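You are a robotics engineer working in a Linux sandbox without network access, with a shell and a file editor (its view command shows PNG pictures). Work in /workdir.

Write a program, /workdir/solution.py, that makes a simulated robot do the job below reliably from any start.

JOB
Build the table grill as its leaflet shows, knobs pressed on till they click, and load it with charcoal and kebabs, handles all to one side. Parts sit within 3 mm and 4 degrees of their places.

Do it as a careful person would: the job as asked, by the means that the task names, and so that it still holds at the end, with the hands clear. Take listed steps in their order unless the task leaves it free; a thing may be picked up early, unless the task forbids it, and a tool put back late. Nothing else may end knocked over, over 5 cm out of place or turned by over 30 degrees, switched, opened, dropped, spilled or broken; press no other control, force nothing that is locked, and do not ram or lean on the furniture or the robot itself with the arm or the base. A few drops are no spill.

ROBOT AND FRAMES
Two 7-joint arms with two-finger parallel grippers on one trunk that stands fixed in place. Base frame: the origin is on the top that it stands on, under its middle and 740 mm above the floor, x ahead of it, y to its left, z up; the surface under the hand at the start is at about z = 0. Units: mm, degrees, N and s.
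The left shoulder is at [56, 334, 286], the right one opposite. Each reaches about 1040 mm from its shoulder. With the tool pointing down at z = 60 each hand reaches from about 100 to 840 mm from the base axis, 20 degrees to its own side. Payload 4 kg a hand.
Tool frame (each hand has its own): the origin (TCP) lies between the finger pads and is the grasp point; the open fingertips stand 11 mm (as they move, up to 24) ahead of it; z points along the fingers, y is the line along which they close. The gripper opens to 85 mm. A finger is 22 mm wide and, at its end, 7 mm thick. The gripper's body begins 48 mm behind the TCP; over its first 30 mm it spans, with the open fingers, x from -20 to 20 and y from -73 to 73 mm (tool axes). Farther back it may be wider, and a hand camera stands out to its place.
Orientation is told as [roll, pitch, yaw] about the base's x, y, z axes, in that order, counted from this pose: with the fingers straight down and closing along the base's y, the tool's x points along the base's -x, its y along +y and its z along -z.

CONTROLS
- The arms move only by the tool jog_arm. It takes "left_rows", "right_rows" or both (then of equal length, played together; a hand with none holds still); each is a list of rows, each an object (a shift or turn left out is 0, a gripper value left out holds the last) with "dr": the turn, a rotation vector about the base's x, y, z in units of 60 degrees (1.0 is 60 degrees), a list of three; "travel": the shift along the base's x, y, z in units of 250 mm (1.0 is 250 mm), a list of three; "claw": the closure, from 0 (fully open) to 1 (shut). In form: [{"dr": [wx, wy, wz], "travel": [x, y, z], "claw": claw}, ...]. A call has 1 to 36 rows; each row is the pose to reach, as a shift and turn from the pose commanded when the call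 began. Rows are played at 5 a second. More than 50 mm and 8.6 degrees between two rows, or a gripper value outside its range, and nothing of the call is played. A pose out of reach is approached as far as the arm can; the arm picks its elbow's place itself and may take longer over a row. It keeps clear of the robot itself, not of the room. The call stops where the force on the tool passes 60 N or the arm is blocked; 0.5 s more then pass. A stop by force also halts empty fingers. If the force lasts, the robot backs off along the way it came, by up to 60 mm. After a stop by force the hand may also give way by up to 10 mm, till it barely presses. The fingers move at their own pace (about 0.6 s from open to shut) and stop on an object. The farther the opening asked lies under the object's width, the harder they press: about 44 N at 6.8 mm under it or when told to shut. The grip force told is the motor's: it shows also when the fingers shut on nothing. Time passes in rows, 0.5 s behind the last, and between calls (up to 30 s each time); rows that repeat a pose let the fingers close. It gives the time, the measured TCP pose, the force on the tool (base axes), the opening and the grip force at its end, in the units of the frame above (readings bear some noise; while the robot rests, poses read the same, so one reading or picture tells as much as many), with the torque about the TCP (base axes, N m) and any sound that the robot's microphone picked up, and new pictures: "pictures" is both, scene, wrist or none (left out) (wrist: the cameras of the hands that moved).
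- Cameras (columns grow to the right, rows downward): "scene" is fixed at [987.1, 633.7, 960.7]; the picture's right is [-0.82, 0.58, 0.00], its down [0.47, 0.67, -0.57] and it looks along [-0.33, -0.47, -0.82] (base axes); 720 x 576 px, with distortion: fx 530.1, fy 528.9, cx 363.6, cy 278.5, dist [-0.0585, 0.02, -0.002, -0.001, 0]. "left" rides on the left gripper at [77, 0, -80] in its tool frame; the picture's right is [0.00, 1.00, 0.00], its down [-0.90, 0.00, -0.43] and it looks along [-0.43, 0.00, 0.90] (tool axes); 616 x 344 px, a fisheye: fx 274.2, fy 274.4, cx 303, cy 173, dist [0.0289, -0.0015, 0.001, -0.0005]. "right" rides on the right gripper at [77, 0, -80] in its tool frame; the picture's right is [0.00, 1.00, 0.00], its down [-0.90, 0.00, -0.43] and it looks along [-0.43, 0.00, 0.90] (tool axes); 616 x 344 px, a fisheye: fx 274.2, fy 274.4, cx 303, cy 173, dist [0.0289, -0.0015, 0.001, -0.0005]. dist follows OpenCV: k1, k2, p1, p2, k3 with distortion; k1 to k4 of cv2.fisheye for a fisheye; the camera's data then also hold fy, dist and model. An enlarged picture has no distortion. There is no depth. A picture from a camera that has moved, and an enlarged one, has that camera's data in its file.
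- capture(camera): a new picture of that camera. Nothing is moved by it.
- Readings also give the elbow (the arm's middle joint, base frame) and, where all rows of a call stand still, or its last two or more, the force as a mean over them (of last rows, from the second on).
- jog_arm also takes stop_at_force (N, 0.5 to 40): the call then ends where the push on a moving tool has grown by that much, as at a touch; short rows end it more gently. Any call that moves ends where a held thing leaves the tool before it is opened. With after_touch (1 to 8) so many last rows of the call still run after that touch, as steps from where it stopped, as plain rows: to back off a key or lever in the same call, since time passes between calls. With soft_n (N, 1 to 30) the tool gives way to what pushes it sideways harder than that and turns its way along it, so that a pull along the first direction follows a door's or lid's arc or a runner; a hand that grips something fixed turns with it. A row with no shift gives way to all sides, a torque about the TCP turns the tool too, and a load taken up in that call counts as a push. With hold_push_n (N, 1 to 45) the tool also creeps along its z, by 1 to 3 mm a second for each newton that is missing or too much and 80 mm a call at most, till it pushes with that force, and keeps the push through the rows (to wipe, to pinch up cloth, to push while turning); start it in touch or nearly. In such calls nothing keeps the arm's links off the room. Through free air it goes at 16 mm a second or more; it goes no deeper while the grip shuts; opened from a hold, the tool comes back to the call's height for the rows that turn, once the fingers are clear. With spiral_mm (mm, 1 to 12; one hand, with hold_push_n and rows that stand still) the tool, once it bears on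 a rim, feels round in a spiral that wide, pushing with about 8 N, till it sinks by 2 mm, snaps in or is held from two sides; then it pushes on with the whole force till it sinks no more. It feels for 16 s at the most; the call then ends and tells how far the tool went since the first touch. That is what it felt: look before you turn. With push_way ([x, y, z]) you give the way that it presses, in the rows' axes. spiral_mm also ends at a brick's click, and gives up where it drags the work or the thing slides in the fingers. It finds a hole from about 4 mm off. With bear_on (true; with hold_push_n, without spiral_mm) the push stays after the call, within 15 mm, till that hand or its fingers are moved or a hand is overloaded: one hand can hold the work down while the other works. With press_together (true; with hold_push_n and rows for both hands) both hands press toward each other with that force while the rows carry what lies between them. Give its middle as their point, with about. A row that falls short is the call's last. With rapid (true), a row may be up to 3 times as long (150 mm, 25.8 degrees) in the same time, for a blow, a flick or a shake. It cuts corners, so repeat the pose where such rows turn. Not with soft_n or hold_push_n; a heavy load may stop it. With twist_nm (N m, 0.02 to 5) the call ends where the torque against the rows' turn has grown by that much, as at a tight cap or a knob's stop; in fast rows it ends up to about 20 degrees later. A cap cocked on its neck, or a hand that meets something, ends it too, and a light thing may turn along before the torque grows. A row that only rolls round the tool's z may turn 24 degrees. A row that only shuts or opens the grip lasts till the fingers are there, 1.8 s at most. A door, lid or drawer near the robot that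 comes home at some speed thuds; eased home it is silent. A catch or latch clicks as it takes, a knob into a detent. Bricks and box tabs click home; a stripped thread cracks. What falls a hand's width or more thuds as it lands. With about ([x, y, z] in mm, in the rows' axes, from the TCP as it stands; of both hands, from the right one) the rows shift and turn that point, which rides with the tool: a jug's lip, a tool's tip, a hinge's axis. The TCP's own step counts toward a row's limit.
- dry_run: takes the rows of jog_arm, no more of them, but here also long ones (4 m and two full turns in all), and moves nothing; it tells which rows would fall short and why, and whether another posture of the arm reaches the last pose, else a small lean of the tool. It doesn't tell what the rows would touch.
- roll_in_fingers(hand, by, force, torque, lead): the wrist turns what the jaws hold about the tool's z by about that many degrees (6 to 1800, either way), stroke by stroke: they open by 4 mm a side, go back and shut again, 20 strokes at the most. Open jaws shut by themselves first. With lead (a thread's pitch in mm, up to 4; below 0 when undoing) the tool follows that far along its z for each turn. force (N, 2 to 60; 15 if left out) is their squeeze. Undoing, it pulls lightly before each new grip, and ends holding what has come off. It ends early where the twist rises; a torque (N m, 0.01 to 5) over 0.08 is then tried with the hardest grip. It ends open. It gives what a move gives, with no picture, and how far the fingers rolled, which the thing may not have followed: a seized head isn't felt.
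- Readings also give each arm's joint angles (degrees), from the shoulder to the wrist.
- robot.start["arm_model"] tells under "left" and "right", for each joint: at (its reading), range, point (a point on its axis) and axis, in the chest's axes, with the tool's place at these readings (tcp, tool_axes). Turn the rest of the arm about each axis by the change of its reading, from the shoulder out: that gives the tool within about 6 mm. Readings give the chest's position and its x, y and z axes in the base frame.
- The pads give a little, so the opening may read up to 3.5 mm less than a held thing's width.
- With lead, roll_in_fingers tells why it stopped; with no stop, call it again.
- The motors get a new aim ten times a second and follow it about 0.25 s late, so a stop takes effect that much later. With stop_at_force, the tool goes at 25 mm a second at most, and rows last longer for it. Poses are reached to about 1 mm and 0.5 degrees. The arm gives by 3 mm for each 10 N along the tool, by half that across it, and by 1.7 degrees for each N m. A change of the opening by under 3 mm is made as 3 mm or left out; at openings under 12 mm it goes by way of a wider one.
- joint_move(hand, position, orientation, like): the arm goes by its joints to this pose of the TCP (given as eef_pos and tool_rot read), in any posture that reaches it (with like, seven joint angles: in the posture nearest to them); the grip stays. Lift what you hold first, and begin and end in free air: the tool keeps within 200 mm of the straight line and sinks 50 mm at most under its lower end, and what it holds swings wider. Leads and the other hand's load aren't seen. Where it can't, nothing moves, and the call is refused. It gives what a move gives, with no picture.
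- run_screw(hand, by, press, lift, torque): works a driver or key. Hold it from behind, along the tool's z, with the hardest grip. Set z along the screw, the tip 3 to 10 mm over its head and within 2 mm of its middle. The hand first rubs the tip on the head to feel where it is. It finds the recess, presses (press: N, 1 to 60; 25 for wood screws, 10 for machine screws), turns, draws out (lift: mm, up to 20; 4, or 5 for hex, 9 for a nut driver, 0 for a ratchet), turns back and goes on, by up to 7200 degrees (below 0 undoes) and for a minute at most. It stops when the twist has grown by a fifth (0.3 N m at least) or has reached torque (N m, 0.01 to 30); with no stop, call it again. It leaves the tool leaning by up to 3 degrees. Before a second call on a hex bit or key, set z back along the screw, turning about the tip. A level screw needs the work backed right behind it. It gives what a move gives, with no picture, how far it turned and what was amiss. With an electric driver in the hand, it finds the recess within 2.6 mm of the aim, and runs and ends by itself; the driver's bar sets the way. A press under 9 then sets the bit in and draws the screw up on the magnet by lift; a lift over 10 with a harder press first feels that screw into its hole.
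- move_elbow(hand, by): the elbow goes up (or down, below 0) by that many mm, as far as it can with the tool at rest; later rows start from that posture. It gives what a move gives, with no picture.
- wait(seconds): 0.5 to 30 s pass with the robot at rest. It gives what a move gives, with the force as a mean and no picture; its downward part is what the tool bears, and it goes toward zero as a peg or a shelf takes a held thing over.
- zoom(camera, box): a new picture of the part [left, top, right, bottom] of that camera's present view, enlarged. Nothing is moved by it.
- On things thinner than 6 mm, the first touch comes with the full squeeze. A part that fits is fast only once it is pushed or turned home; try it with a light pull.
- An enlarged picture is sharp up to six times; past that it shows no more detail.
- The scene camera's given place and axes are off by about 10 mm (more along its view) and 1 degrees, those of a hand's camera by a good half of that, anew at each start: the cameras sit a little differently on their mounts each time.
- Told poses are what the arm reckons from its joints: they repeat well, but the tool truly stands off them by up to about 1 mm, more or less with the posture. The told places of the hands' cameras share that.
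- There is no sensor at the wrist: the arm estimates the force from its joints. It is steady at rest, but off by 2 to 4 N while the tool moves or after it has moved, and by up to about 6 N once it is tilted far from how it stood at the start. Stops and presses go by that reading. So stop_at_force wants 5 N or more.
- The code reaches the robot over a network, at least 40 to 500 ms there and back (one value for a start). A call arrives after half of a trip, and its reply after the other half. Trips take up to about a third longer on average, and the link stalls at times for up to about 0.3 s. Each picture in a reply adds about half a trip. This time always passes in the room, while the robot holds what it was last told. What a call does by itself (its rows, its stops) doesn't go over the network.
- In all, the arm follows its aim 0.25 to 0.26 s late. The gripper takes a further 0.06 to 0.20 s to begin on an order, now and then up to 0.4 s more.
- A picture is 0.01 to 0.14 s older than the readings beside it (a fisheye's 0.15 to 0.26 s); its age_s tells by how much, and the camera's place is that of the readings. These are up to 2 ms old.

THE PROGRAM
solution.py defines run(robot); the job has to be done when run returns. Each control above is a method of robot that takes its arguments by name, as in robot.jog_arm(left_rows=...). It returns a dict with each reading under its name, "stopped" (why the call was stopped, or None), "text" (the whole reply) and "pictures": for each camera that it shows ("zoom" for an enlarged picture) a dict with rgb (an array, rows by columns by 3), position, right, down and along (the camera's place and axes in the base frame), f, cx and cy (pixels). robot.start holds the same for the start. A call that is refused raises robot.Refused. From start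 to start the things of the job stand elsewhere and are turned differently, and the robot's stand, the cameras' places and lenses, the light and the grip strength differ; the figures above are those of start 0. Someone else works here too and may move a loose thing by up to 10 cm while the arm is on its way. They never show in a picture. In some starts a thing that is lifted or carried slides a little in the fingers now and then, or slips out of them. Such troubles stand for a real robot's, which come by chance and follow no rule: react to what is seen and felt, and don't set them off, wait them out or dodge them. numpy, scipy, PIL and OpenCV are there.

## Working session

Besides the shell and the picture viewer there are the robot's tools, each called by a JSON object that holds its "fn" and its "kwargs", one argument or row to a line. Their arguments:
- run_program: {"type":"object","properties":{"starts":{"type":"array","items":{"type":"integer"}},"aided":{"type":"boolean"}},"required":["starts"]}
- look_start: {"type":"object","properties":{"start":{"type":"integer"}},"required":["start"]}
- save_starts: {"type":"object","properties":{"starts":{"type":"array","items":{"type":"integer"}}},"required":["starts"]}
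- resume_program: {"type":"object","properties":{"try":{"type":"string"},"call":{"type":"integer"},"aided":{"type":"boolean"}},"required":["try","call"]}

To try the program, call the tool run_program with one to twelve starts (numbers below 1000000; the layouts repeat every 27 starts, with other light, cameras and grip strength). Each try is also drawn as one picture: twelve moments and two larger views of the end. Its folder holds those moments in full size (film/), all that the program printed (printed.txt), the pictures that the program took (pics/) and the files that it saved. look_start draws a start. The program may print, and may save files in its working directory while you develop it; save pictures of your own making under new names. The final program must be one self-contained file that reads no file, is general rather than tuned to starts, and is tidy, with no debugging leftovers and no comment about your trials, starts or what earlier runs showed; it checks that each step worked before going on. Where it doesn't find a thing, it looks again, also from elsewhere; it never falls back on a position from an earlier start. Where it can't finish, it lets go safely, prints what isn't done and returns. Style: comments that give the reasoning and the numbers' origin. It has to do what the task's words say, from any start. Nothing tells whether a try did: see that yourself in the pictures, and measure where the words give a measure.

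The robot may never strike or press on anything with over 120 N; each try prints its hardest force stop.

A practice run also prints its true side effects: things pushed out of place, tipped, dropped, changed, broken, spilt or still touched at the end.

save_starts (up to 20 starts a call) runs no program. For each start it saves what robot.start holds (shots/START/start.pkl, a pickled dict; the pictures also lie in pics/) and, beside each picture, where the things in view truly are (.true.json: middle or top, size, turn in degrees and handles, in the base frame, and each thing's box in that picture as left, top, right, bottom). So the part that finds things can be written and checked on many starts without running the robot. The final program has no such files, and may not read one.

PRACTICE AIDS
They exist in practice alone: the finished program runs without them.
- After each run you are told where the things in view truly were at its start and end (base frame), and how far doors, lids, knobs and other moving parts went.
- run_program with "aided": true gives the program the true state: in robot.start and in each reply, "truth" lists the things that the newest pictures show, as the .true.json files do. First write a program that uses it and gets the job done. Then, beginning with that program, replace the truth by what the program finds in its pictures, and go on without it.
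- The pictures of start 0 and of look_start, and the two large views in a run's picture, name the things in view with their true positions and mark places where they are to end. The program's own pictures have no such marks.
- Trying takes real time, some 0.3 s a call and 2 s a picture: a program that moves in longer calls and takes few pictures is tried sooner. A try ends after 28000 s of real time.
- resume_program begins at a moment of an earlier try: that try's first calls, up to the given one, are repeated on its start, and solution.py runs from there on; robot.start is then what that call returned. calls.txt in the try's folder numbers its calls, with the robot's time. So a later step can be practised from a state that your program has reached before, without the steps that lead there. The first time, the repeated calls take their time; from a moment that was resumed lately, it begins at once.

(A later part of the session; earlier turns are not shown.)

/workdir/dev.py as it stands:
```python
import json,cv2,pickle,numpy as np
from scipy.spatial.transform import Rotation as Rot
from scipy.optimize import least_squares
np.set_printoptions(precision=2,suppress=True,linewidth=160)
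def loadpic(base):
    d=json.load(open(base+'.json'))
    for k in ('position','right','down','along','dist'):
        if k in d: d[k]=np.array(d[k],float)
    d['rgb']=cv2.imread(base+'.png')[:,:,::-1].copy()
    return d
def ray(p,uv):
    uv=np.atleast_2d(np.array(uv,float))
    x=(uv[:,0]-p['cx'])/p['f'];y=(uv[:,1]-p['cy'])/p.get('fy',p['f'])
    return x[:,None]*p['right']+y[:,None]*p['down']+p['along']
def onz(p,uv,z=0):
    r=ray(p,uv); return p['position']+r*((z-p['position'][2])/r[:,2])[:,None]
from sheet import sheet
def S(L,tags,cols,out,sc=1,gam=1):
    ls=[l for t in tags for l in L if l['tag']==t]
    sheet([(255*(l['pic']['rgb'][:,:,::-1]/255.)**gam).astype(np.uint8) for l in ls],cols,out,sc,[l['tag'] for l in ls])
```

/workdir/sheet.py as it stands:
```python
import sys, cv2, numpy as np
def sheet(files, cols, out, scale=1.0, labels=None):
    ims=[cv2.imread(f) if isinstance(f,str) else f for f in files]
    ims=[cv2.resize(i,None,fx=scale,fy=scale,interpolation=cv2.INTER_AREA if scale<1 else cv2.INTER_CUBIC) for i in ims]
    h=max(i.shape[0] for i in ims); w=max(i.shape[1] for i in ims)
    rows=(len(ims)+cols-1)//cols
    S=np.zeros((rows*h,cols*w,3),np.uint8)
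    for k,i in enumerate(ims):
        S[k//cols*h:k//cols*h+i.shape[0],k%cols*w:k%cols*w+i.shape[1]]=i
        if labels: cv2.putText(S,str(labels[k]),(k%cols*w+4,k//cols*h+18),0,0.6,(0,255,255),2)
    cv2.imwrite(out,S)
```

View /workdir/view/s1.png

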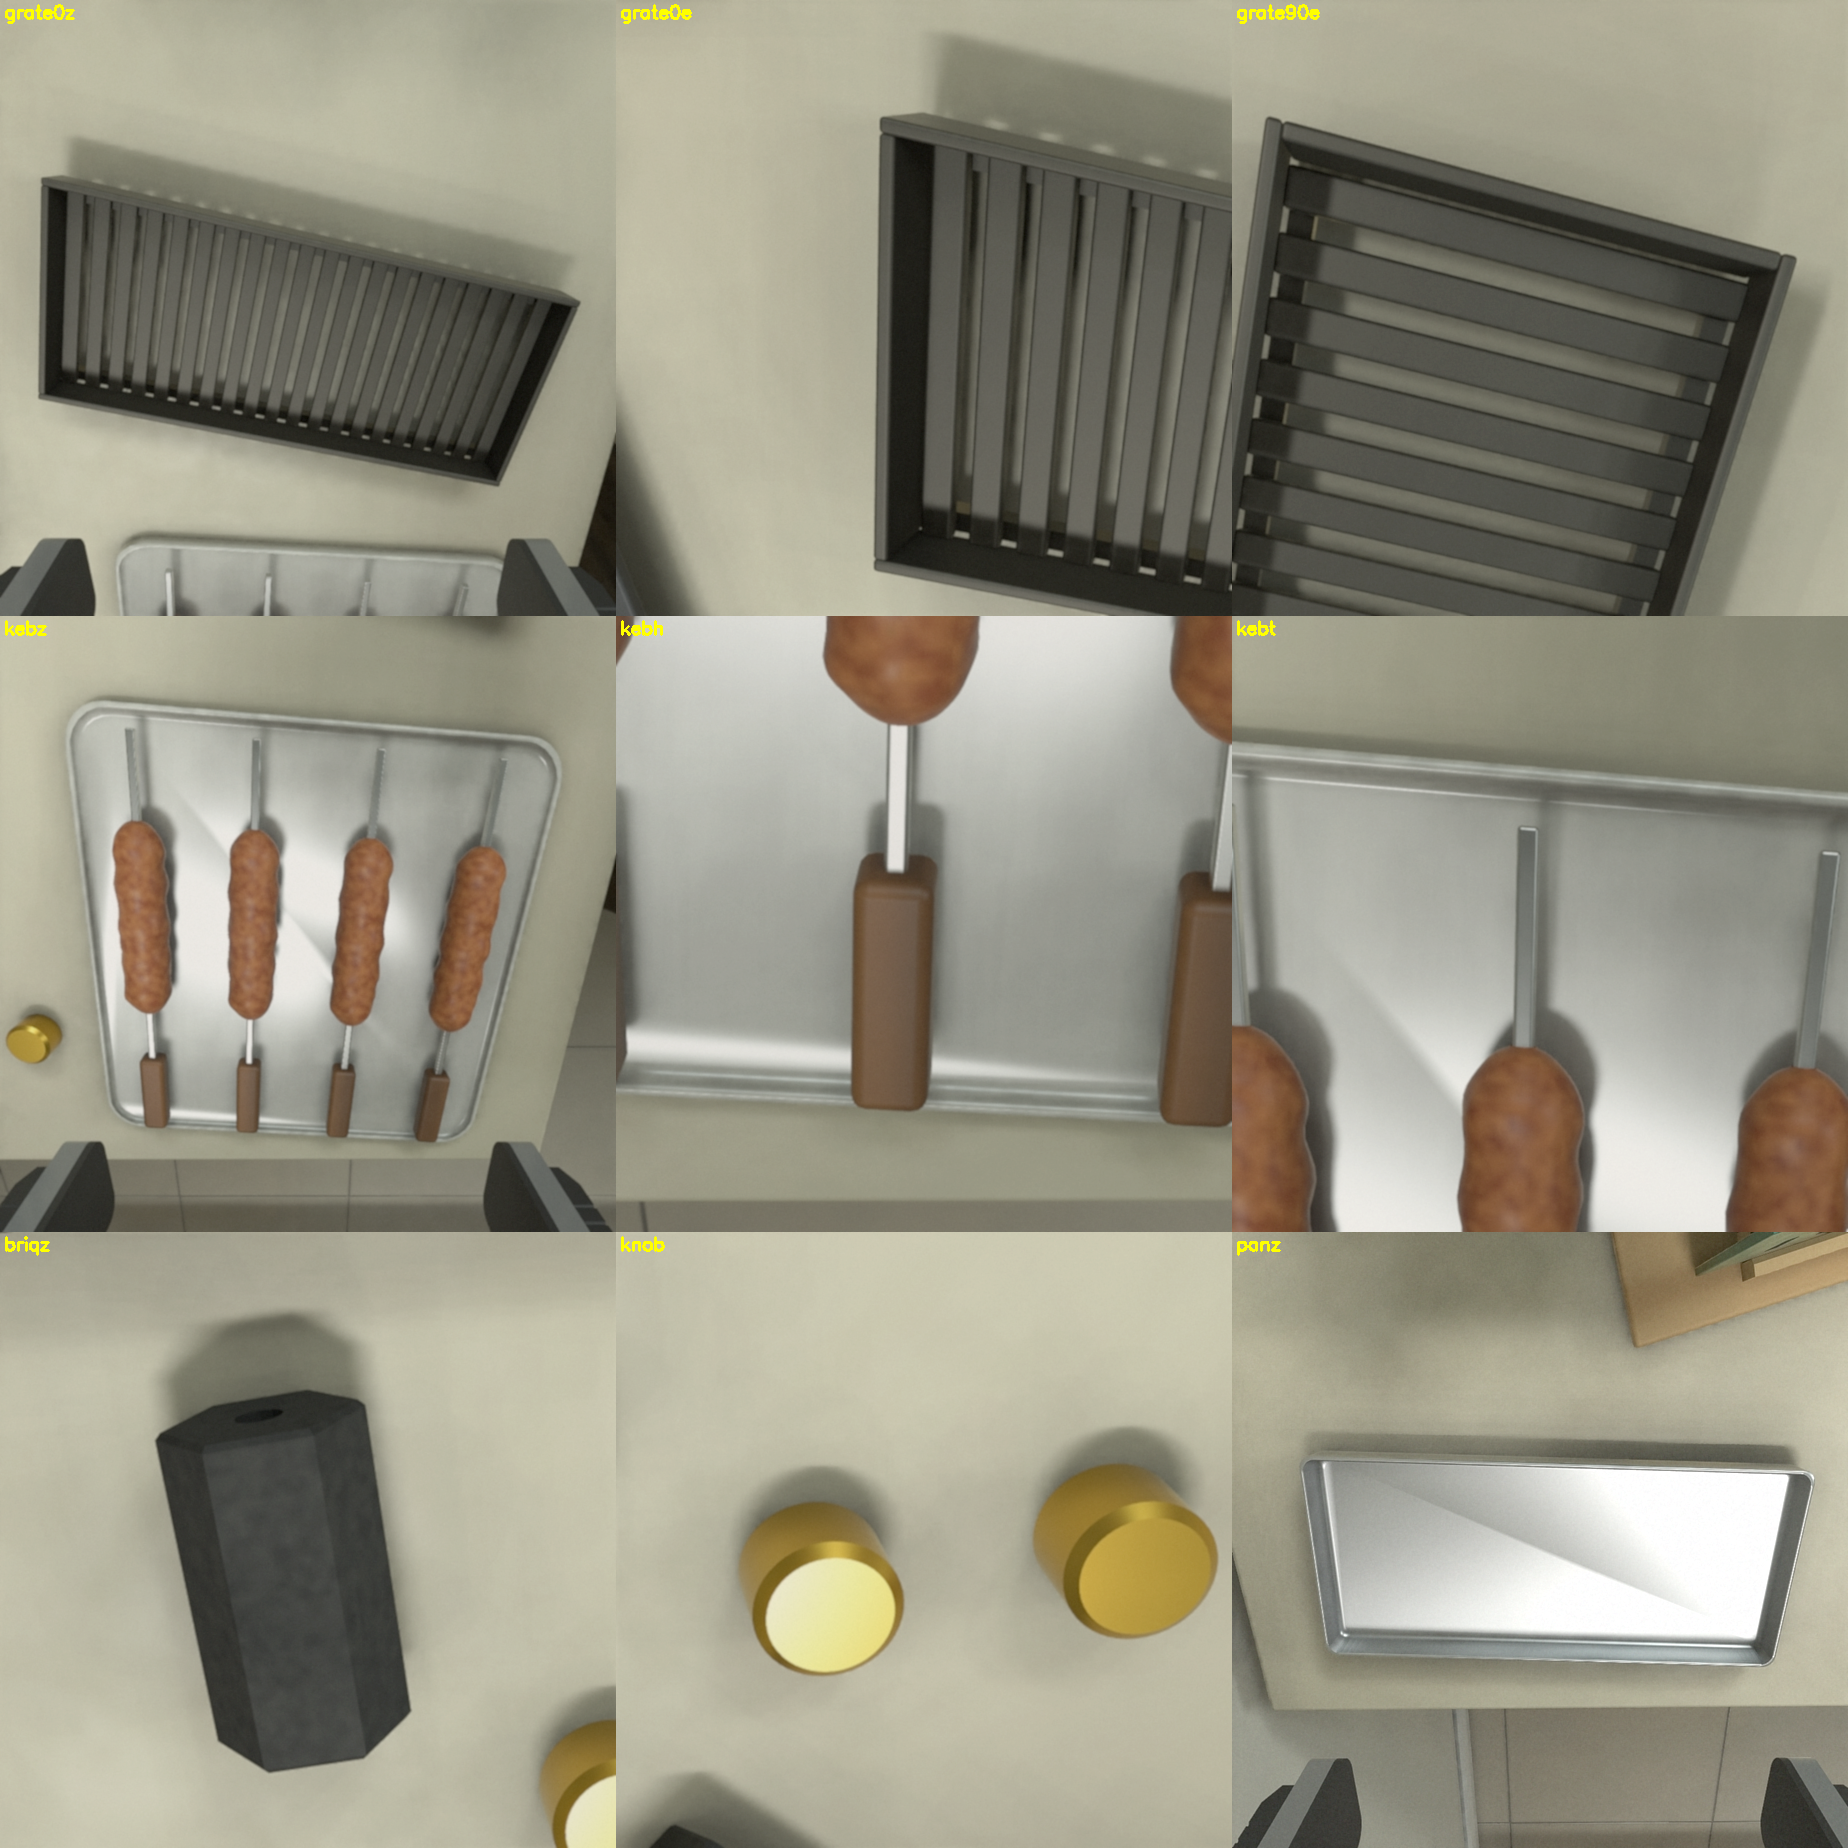

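View /workdir/view/s2.png

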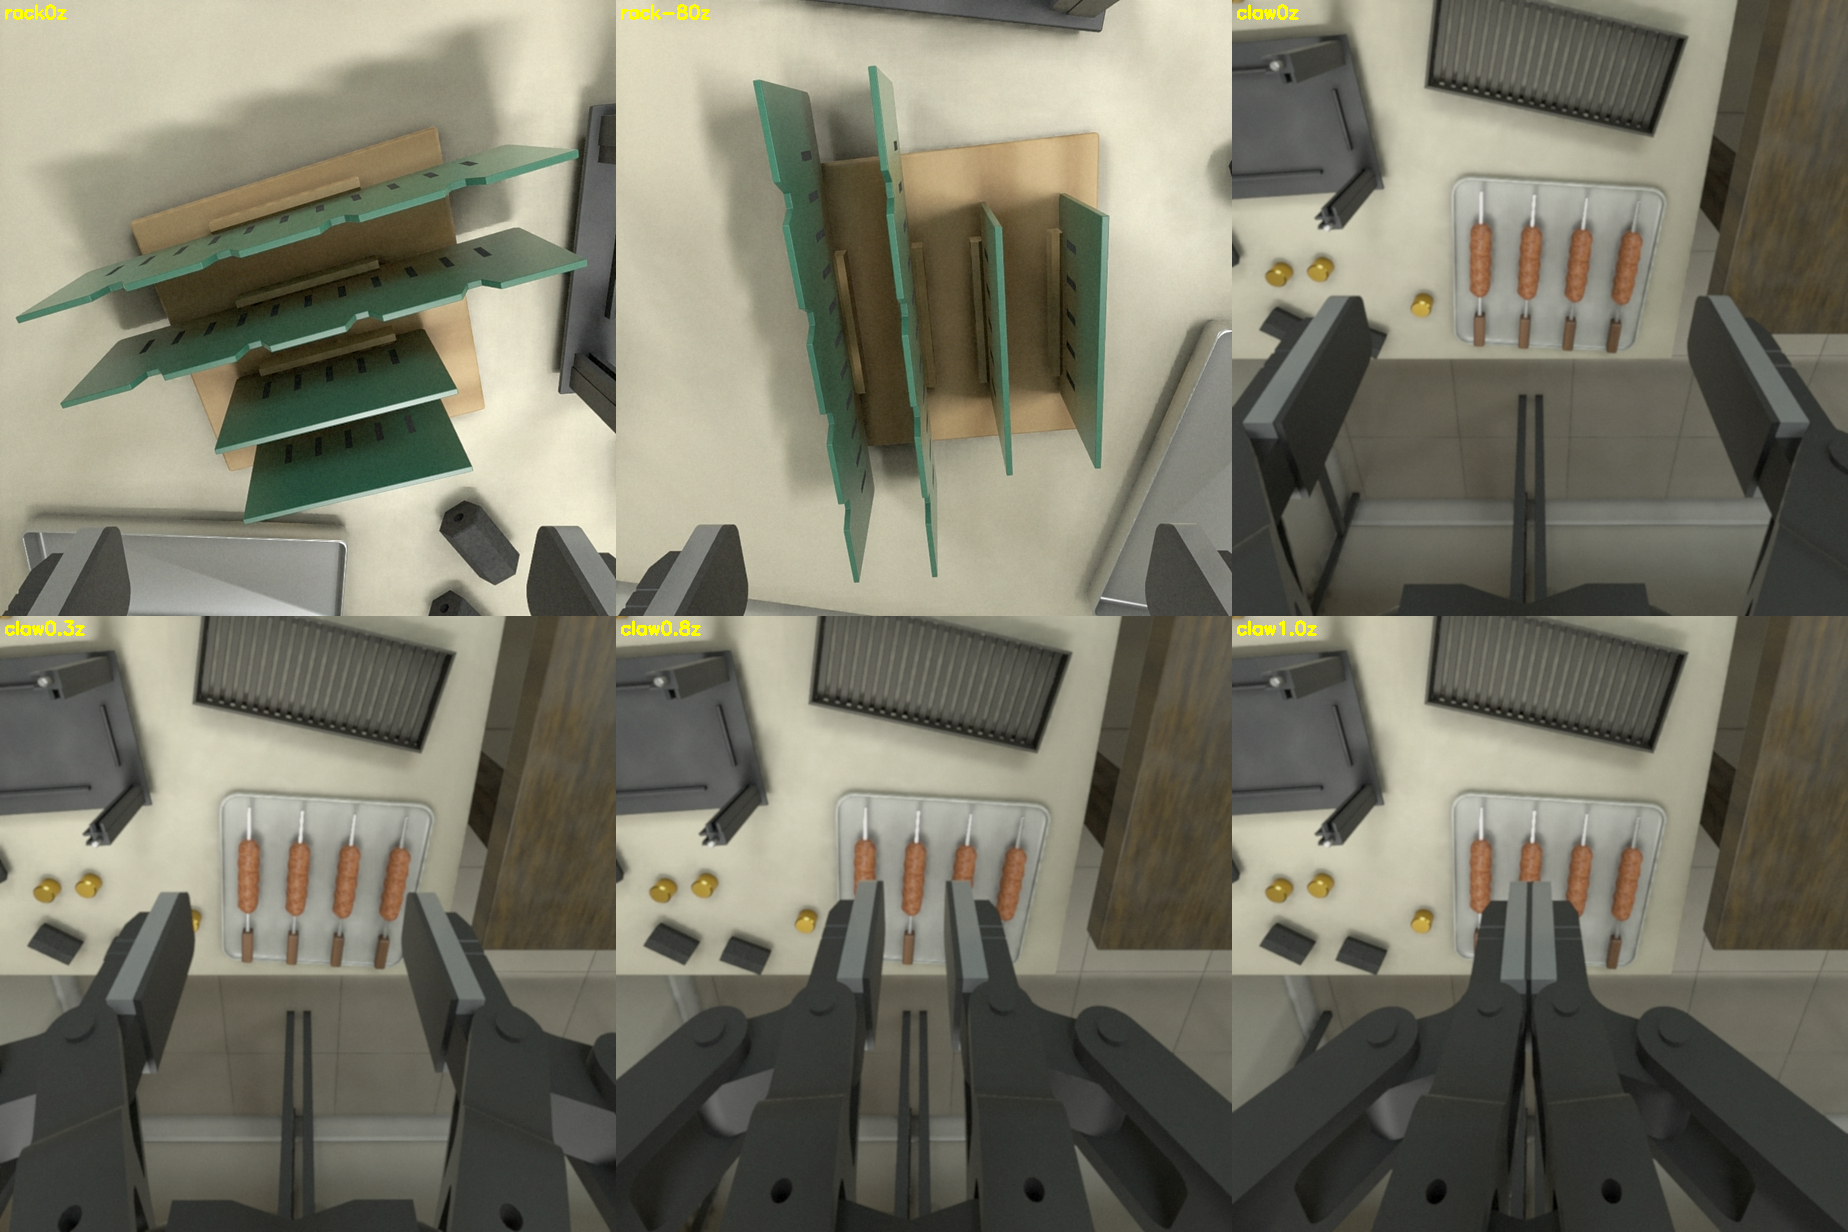

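View /workdir/view/s3.png

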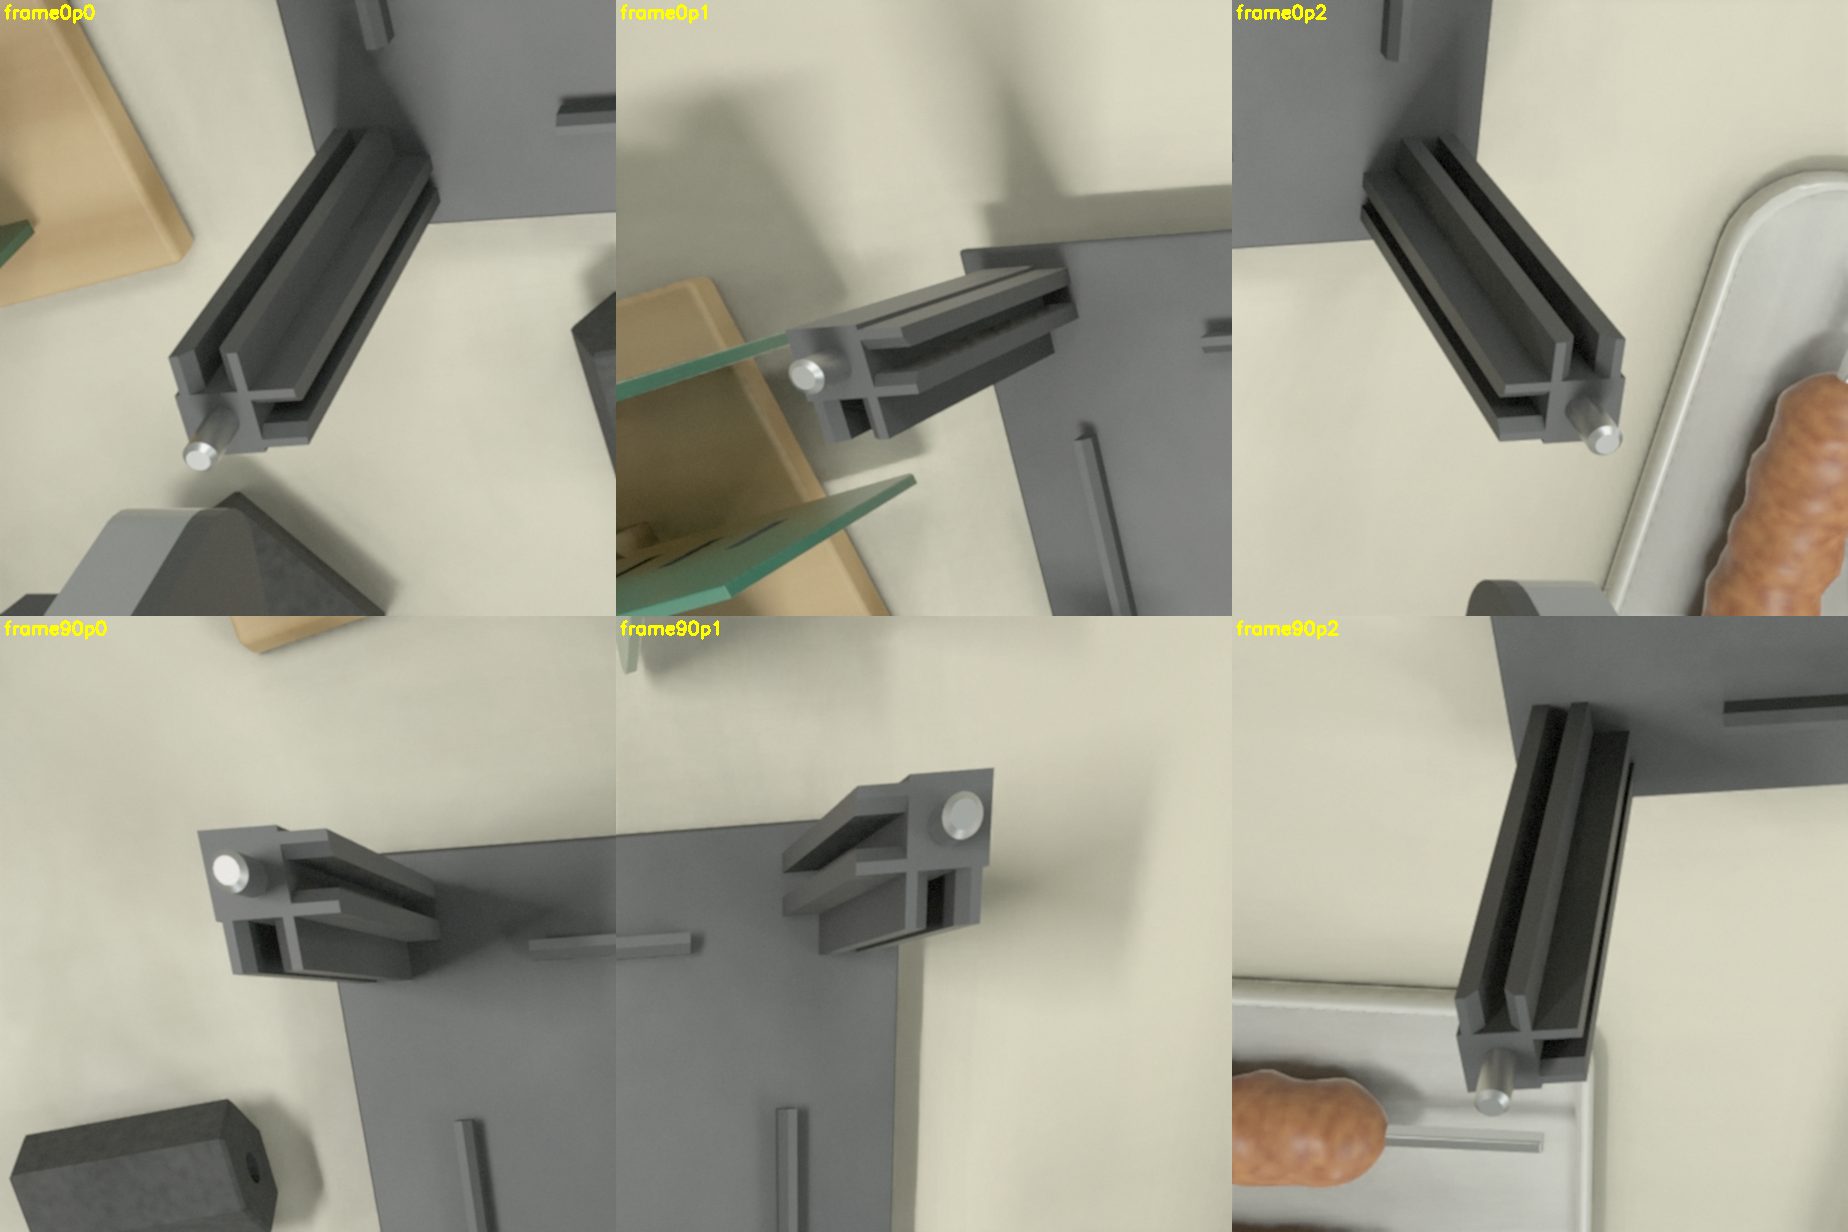

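```bash
cd /workdir; python3 -c "
from dev import *
L=pickle.load(open('runs/005_start0/log.pkl','rb'))
R0=np.diag([-1.,1,-1])
for l in L:
    if l['kind']=='zoom' and not l['tag'].endswith('z'): continue
    h=l['cam'];r=l['read'];p=l['pic']
    R=Rot.from_euler('xyz',r[h+'_tool_rot'],degrees=True).as_matrix()@R0
    C=np.c_[p['right'],p['down'],p['along']]
    print(l['tag'],h,R.T@(p['position']-r[h+'_eef_pos']),Rot.from_matrix(R.T@C).as_euler('zyx',degrees=True),p['position']-r[h+'_eef_pos']-R@[77,0,-80],p['age_s'])
print(L[0]['rr'].keys(), L[0]['rr']['text'])
print(L[1]['pic']['position'],type(L[1]['pic']['f']), L[1]['pic'].keys())
"
```

```text
frame0 left [ 78.    -0.34 -80.  ] [ 90.02 -25.5    0.02] [-1.   -0.34  0.  ] 0.242
frame0z left [ 78.    -0.24 -80.  ] [ 90.02 -25.51   0.03] [-1.   -0.24  0.  ] 0.235
frame90 left [ 77.52   0.45 -80.17] [ 89.97 -25.45  -0.08] [-0.45 -0.52  0.17] 0.229
frame90z left [ 77.52   0.45 -80.17] [ 89.99 -25.45  -0.07] [-0.45 -0.52  0.17] 0.255
frame180 left [ 76.18   0.42 -80.63] [ 90.   -25.53  -0.01] [-0.82 -0.41  0.63] 0.253
frame180z left [ 76.18   0.42 -80.63] [ 90.01 -25.53  -0.01] [-0.82 -0.41  0.63] 0.236
frame270 left [ 76.32  -0.82 -80.3 ] [ 89.97 -25.52   0.06] [-0.82 -0.68  0.3 ] 0.25
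frame270z left [ 76.32  -0.72 -80.3 ] [ 89.98 -25.52   0.07] [-0.72 -0.68  0.3 ] 0.233
leaflet left [ 75.97   0.66 -79.91] [ 89.98 -25.58  -0.03] [-0.97 -0.66  0.36] 0.247
x left [ 77.54   0.64 -80.26] [ 89.95 -25.47  -0.07] [-0.64 -0.54  0.27] 0.257
post2 left [ 78.04   0.54 -80.17] [ 90.03 -25.43   0.03] [-0.97 -0.6   0.35] 0.236
post2z left [ 78.15   0.49 -80.26] [ 90.03 -25.45   0.03] [-0.97 -0.7   0.45] 0.239
post3 left [ 77.09   0.98 -80.34] [ 90.01 -25.42  -0.06] [-0.84 -0.51  0.34] 0.251
post3z left [ 77.14   0.9  -80.33] [ 90.03 -25.42  -0.06] [-0.74 -0.51  0.34] 0.231
grate0 left [ 77.56  -0.86 -80.44] [ 90.01 -25.48  -0.01] [-0.56 -0.87  0.43] 0.25
grate0z left [ 77.56  -0.96 -80.44] [ 90.01 -25.48  -0.02] [-0.56 -0.97  0.43] 0.233
grate90 left [ 77.1    0.81 -80.1 ] [ 90.05 -25.46  -0.01] [-0.81 -0.1   0.1 ] 0.258
grate90z left [ 77.1    0.81 -80.1 ] [ 90.07 -25.46  -0.  ] [-0.81 -0.1   0.1 ] 0.251
keb left [ 77.5   -0.56 -80.2 ] [ 89.97 -25.45   0.06] [-0.5  -0.56  0.2 ] 0.255
kebz left [ 77.6   -0.56 -80.3 ] [ 89.96 -25.46   0.06] [-0.6  -0.56  0.3 ] 0.258
briq left [ 77.84  -0.62 -80.36] [ 89.97 -25.44   0.03] [-0.84 -0.61  0.37] 0.246
briqz left [ 77.94  -0.82 -80.46] [ 89.98 -25.45   0.05] [-0.94 -0.81  0.47] 0.239
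claw0 left [ 77.54  -0.28 -80.16] [ 90.03 -25.48   0.06] [-0.54 -0.27  0.17] 0.243
claw0z left [ 77.54  -0.28 -80.26] [ 90.03 -25.48   0.05] [-0.54 -0.27  0.27] 0.246
claw0.3 left [ 77.54  -0.28 -80.26] [ 90.03 -25.48   0.06] [-0.54 -0.27  0.27] 0.249
claw0.3z left [ 77.54  -0.28 -80.16] [ 90.03 -25.48   0.05] [-0.54 -0.27  0.17] 0.242
claw0.6 left [ 77.54  -0.28 -80.26] [ 90.03 -25.49   0.05] [-0.54 -0.27  0.27] 0.244
claw0.6z left [ 77.54  -0.28 -80.16] [ 90.03 -25.48   0.05] [-0.54 -0.27  0.17] 0.237
claw0.8 left [ 77.54  -0.28 -80.16] [ 90.03 -25.48   0.05] [-0.54 -0.27  0.17] 0.239
claw0.8z left [ 77.54  -0.28 -80.16] [ 90.03 -25.49   0.05] [-0.54 -0.27  0.17] 0.256
claw1.0 left [ 77.54  -0.28 -80.16] [ 90.03 -25.49   0.05] [-0.54 -0.27  0.17] 0.235
claw1.0z left [ 77.54  -0.28 -80.16] [ 90.03 -25.48   0.05] [-0.54 -0.27  0.17] 0.238
rack0 right [ 75.7  -0.1 -79.8] [ 90.   -25.45   0.02] [ 1.3 -0.1 -0.2] 0.203
rack0z right [ 75.8  -0.2 -79.8] [ 90.   -25.46   0.02] [ 1.2 -0.2 -0.2] 0.216
rack-80 right [ 76.6    0.77 -79.81] [ 89.92 -25.5   -0.04] [ 0.82 -0.26 -0.2 ] 0.228
rack-80z right [ 76.6    0.77 -79.91] [ 89.91 -25.5   -0.06] [ 0.82 -0.26 -0.1 ] 0.231
pan right [ 75.9   -0.12 -79.8 ] [ 89.96 -25.42   0.07] [ 1.1  -0.12 -0.2 ] 0.225
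panz right [ 75.9   -0.12 -80.  ] [ 89.97 -25.44   0.08] [ 1.1  -0.12  0.  ] 0.229
dict_keys(['stopped', 'text', 'taken', 'truth']) taken
[424.1 100.2 354.6] <class 'float'> dict_keys(['position', 'right', 'down', 'along', 'f', 'cx', 'cy', 'age_s', 'rgb'])
```

```bash
cd /workdir; mkdir -p src; cat > tri.py <<'E'
from dev import *
R0=np.diag([-1.,1,-1])
L=pickle.load(open('runs/005_start0/log.pkl','rb'))
D={l['tag']:l for l in L}
def crop(tag,c,w=60,k=5,gam=.6):
    im=D[tag]['pic']['rgb'][:,:,::-1]
    M=np.array([[k,0,-(c[0]-w)*k],[0,k,-(c[1]-w)*k]],float)
    o=cv2.warpAffine((255*(im/255.)**gam).astype(np.uint8),M,(2*w*k,2*w*k),flags=cv2.INTER_CUBIC)
    return o
# pin tops: bright neutral blob near the expected place
C=np.array([524.,100,0]);a=np.radians(94);U=np.array([np.cos(a),np.sin(a),0]);V=np.array([-np.sin(a),np.cos(a),0])
pins=[C+i*127*U+j*67*V+[0,0,120] for i in (-1,1) for j in (-1,1)]
def proj(p,P):
    d=P-p['position'];return np.array([p['cx']+p['f']*(d@p['right'])/(d@p['along']),p['cy']+p['f']*(d@p['down'])/(d@p['along'])])
if __name__=='__main__':
    ims=[];lab=[]
    for yaw in (0,90,180,270):
        for k in range(4):
            t=f'frame{yaw}p{k}';c=proj(D[t]['pic'],pins[k]).round().astype(int)
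            ims.append(crop(t,c,60,3));lab.append(f'{t} {c}')
    sheet(ims,4,'view/s1.png',1,lab)
E
python3 tri.py
```

```text
(no output)
```

View /workdir/view/s1.png

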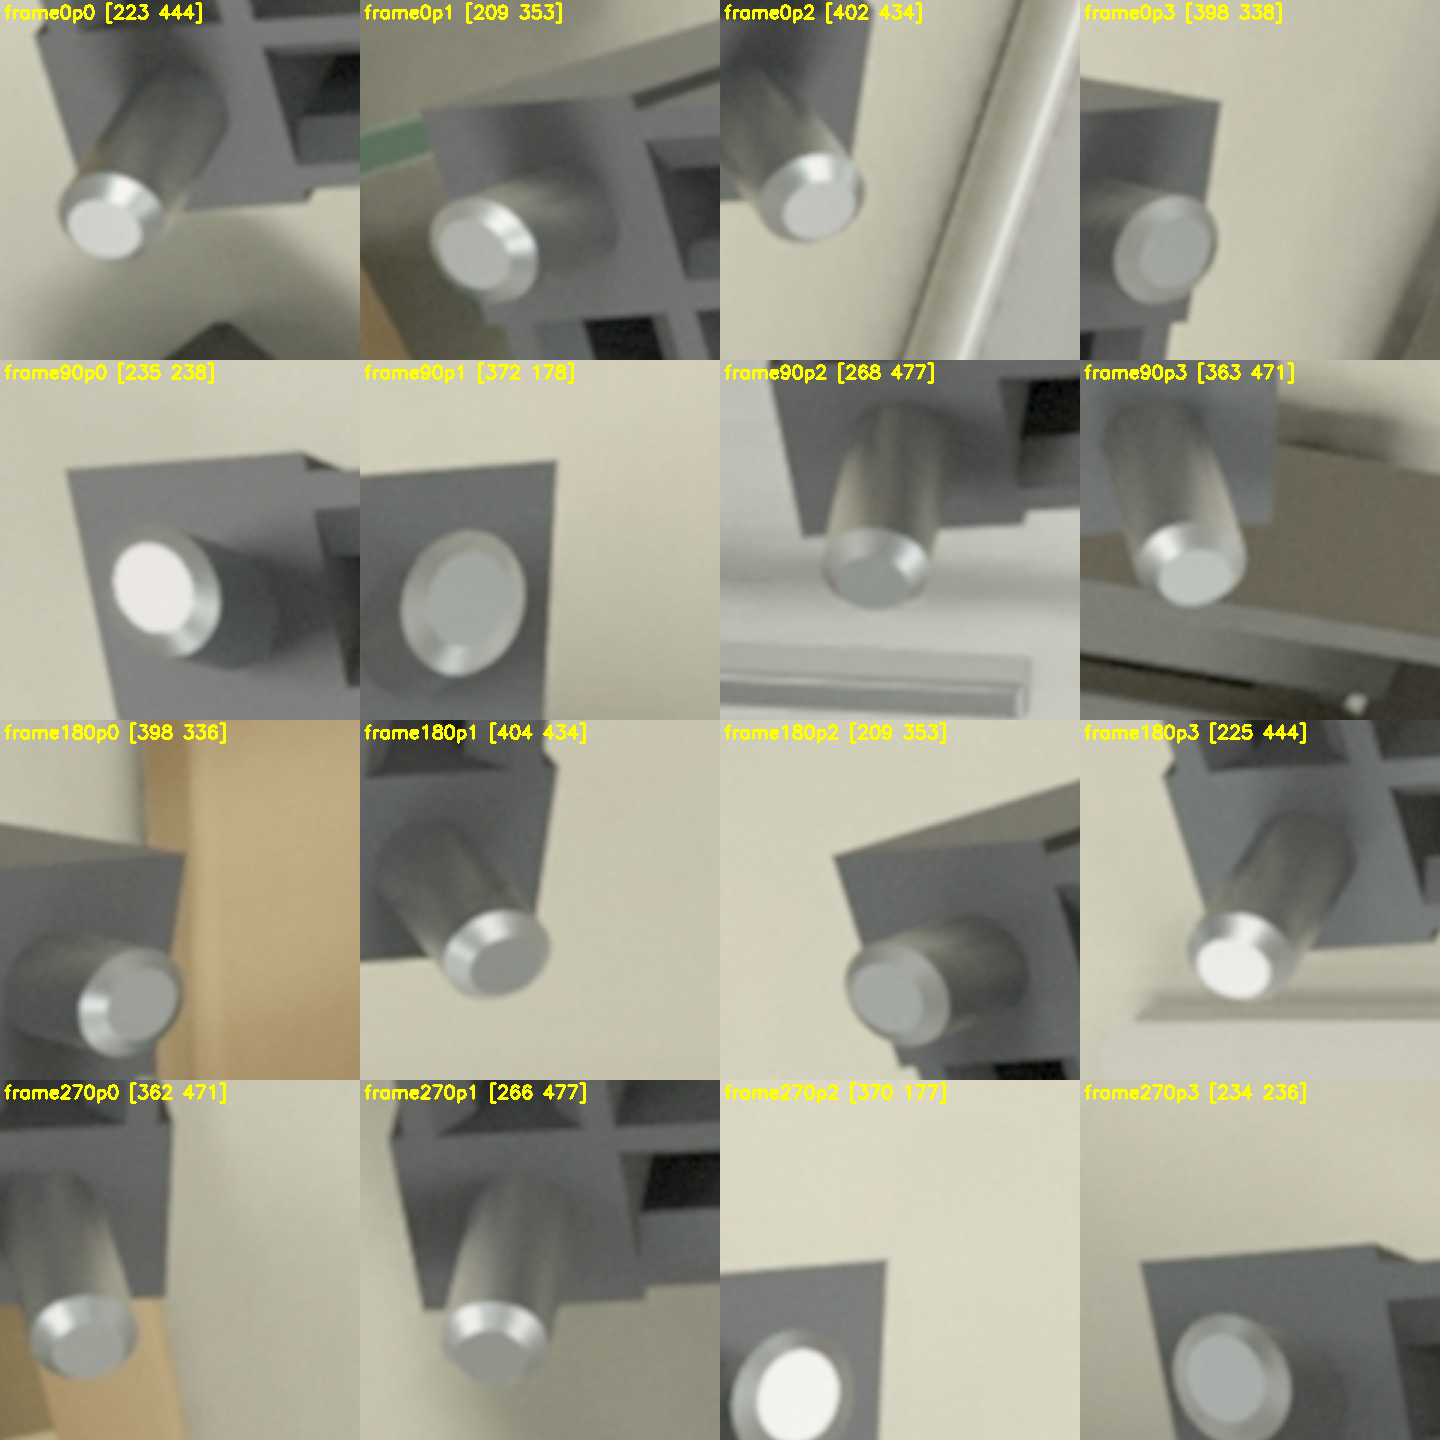

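```bash
cd /workdir; cat > ba0.py <<'E'
from tri import *
seen=[(104,229),(474,252),(819,202),(1174,250),(153,588),(468,598),(875,582),(1193,577),(141,1002),(505,966),(887,998),(1233,969),(86,1353),(494,1357),(798,1394),(1225,1379)]
obs=[];n=0
for yaw in (0,90,180,270):
    for k in range(4):
        t=f'frame{yaw}p{k}';c=proj(D[t]['pic'],pins[k]).round()
        s=np.array(seen[n])-[n%4*360,n//4*360];n+=1
        obs.append((t,k,c-60+s/3))
obs+=[('post2z',2,np.array([296,438.])),('post3z',3,np.array([306.5,439.]))]
def cam(t,m,mode):
    l=D[t];p=dict(l['pic']);h=l['cam']
    Cm=np.c_[p['right'],p['down'],p['along']];pos=p['position']
    if mode:
        R=Rot.from_euler('xyz',l['read'][h+'_tool_rot'],degrees=True).as_matrix()@R0
        pos=l['read'][h+'_eef_pos']+R@[77,0,-80]
        a=np.radians(25.5);Cm=R@np.array([[0,1,0],[-np.cos(a),0,-np.sin(a)],[-np.sin(a),0,np.cos(a)]]).T
    p['position']=pos+Cm@m[:3];Cm=Cm@Rot.from_rotvec(m[3:6],degrees=True).as_matrix()
    p['right'],p['down'],p['along']=Cm.T
    return p
def res(x,mode):
    a=np.radians(x[8]);U=np.array([np.cos(a),np.sin(a),0]);V=np.array([-np.sin(a),np.cos(a),0])
    P=[np.array([x[6],x[7],x[11]])+i*x[9]*U+j*x[10]*V for i in (-1,1) for j in (-1,1)]
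    return np.concatenate([proj(cam(t,x,mode),P[k])-uv for t,k,uv in obs])
if __name__=='__main__':
  for mode in (0,1):
    r=least_squares(res,[0,0,0,0,0,0,524,100,94,127,67,120],args=(mode,))
    print(mode,r.x,np.sqrt(np.mean(r.fun**2)));print(r.fun.reshape(-1,2).T)
    print(np.sqrt(np.diag(np.linalg.inv(r.jac.T@r.jac))))
E
python3 ba0.py
```

```text
0 [  1.36  -4.7    5.84   0.12   0.36  -0.18 523.3   98.48  94.31 124.87  64.76 117.4 ] 1.81664403440746
[[-2.32 -1.02 -0.72 -1.07  1.85  0.35  0.68  1.86 -0.94 -0.32  1.05  0.15  0.48  1.1  -0.53 -0.55 -2.68  2.53]
 [-1.04  1.89  4.28  2.51 -0.8  -0.4   2.72  2.34 -0.02 -3.43  1.08 -1.33 -2.51 -2.1  -1.74 -1.14 -2.45  2.62]]
[0.21 2.62 7.06 0.05 0.04 0.06 0.04 0.04 0.05 0.84 0.46 5.93]
1 [  1.1    3.52 -16.18   0.17   0.39  -0.06 524.28  99.01  94.21 127.69  66.28 135.15] 1.4359996544404154
[[-0.89  0.71 -0.59 -0.93  2.06 -0.29  0.01  1.36 -0.03  0.71 -0.05 -0.63  0.66  0.43 -1.11 -1.1  -1.76  1.62]
 [-1.01  1.45  3.97  2.67 -1.15 -0.73  1.38  0.81  0.12 -2.18  0.29  0.37 -3.14 -0.74 -0.67 -1.02 -2.02  2.11]]
[0.22 2.7  7.29 0.05 0.04 0.06 0.04 0.05 0.05 0.87 0.47 6.14]
```

```bash
cd /workdir; cat > ba1.py <<'E'
from ba0 import *
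r=least_squares(lambda x:np.r_[res(x,1),(x[11]-120)*100,x[:3]/4],[0,0,0,0,0,0,524,100,94,127,67,120]);x=r.x;print(x,np.sqrt(np.mean(r.fun**2)))
a=np.radians(x[8]);U=np.array([np.cos(a),np.sin(a),0]);V=np.array([-np.sin(a),np.cos(a),0]);O=np.array([x[6],x[7],0])
def rect(t,u0,u1,v0,v1,z,k,gam=.6,grid=2,O=O,U=U,V=V,lab=2):
    p=cam(t,x,1)
    uu,vv=np.meshgrid(np.arange(u0,u1,1/k),np.arange(v0,v1,1/k))
    P=O+uu[...,None]*U+vv[...,None]*V+[0,0,z]
    m=proj(p,P).astype(np.float32)
    o=cv2.remap((255*(p['rgb'][:,:,::-1]/255.)**gam).astype(np.uint8),m[0],m[1],cv2.INTER_CUBIC)
    g=o.copy()
    for u in np.arange(np.ceil(u0/grid)*grid,u1,grid):
        cv2.line(g,(int((u-u0)*k),0),(int((u-u0)*k),9999),(0,255,255),1)
        if u%(lab*grid)==0:cv2.putText(o,'%g'%u,(int((u-u0)*k)+1,34),0,.4,(0,0,255),1)
    for v in np.arange(np.ceil(v0/grid)*grid,v1,grid):
        cv2.line(g,(0,int((v-v0)*k)),(9999,int((v-v0)*k)),(0,255,255),1)
        if v%(lab*grid)==0:cv2.putText(o,'%g'%v,(2,int((v-v0)*k)-1),0,.4,(0,0,255),1)
    return cv2.addWeighted(o,.8,g,.2,0)
if __name__=='__main__':
    sheet([rect('post3z',104,138,44,78,108,20),rect('frame90p1',-138,-104,44,78,108,20),rect('frame270p3',104,138,44,78,108,20),rect('frame0p3',104,138,44,78,108,20)],2,'view/s1.png')
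E
python3 ba1.py
```

```text
[  1.03  -3.09   1.77   0.18   0.41  -0.1  524.25  99.07  94.25 125.59  65.15 120.  ] 1.4272684041897121
```

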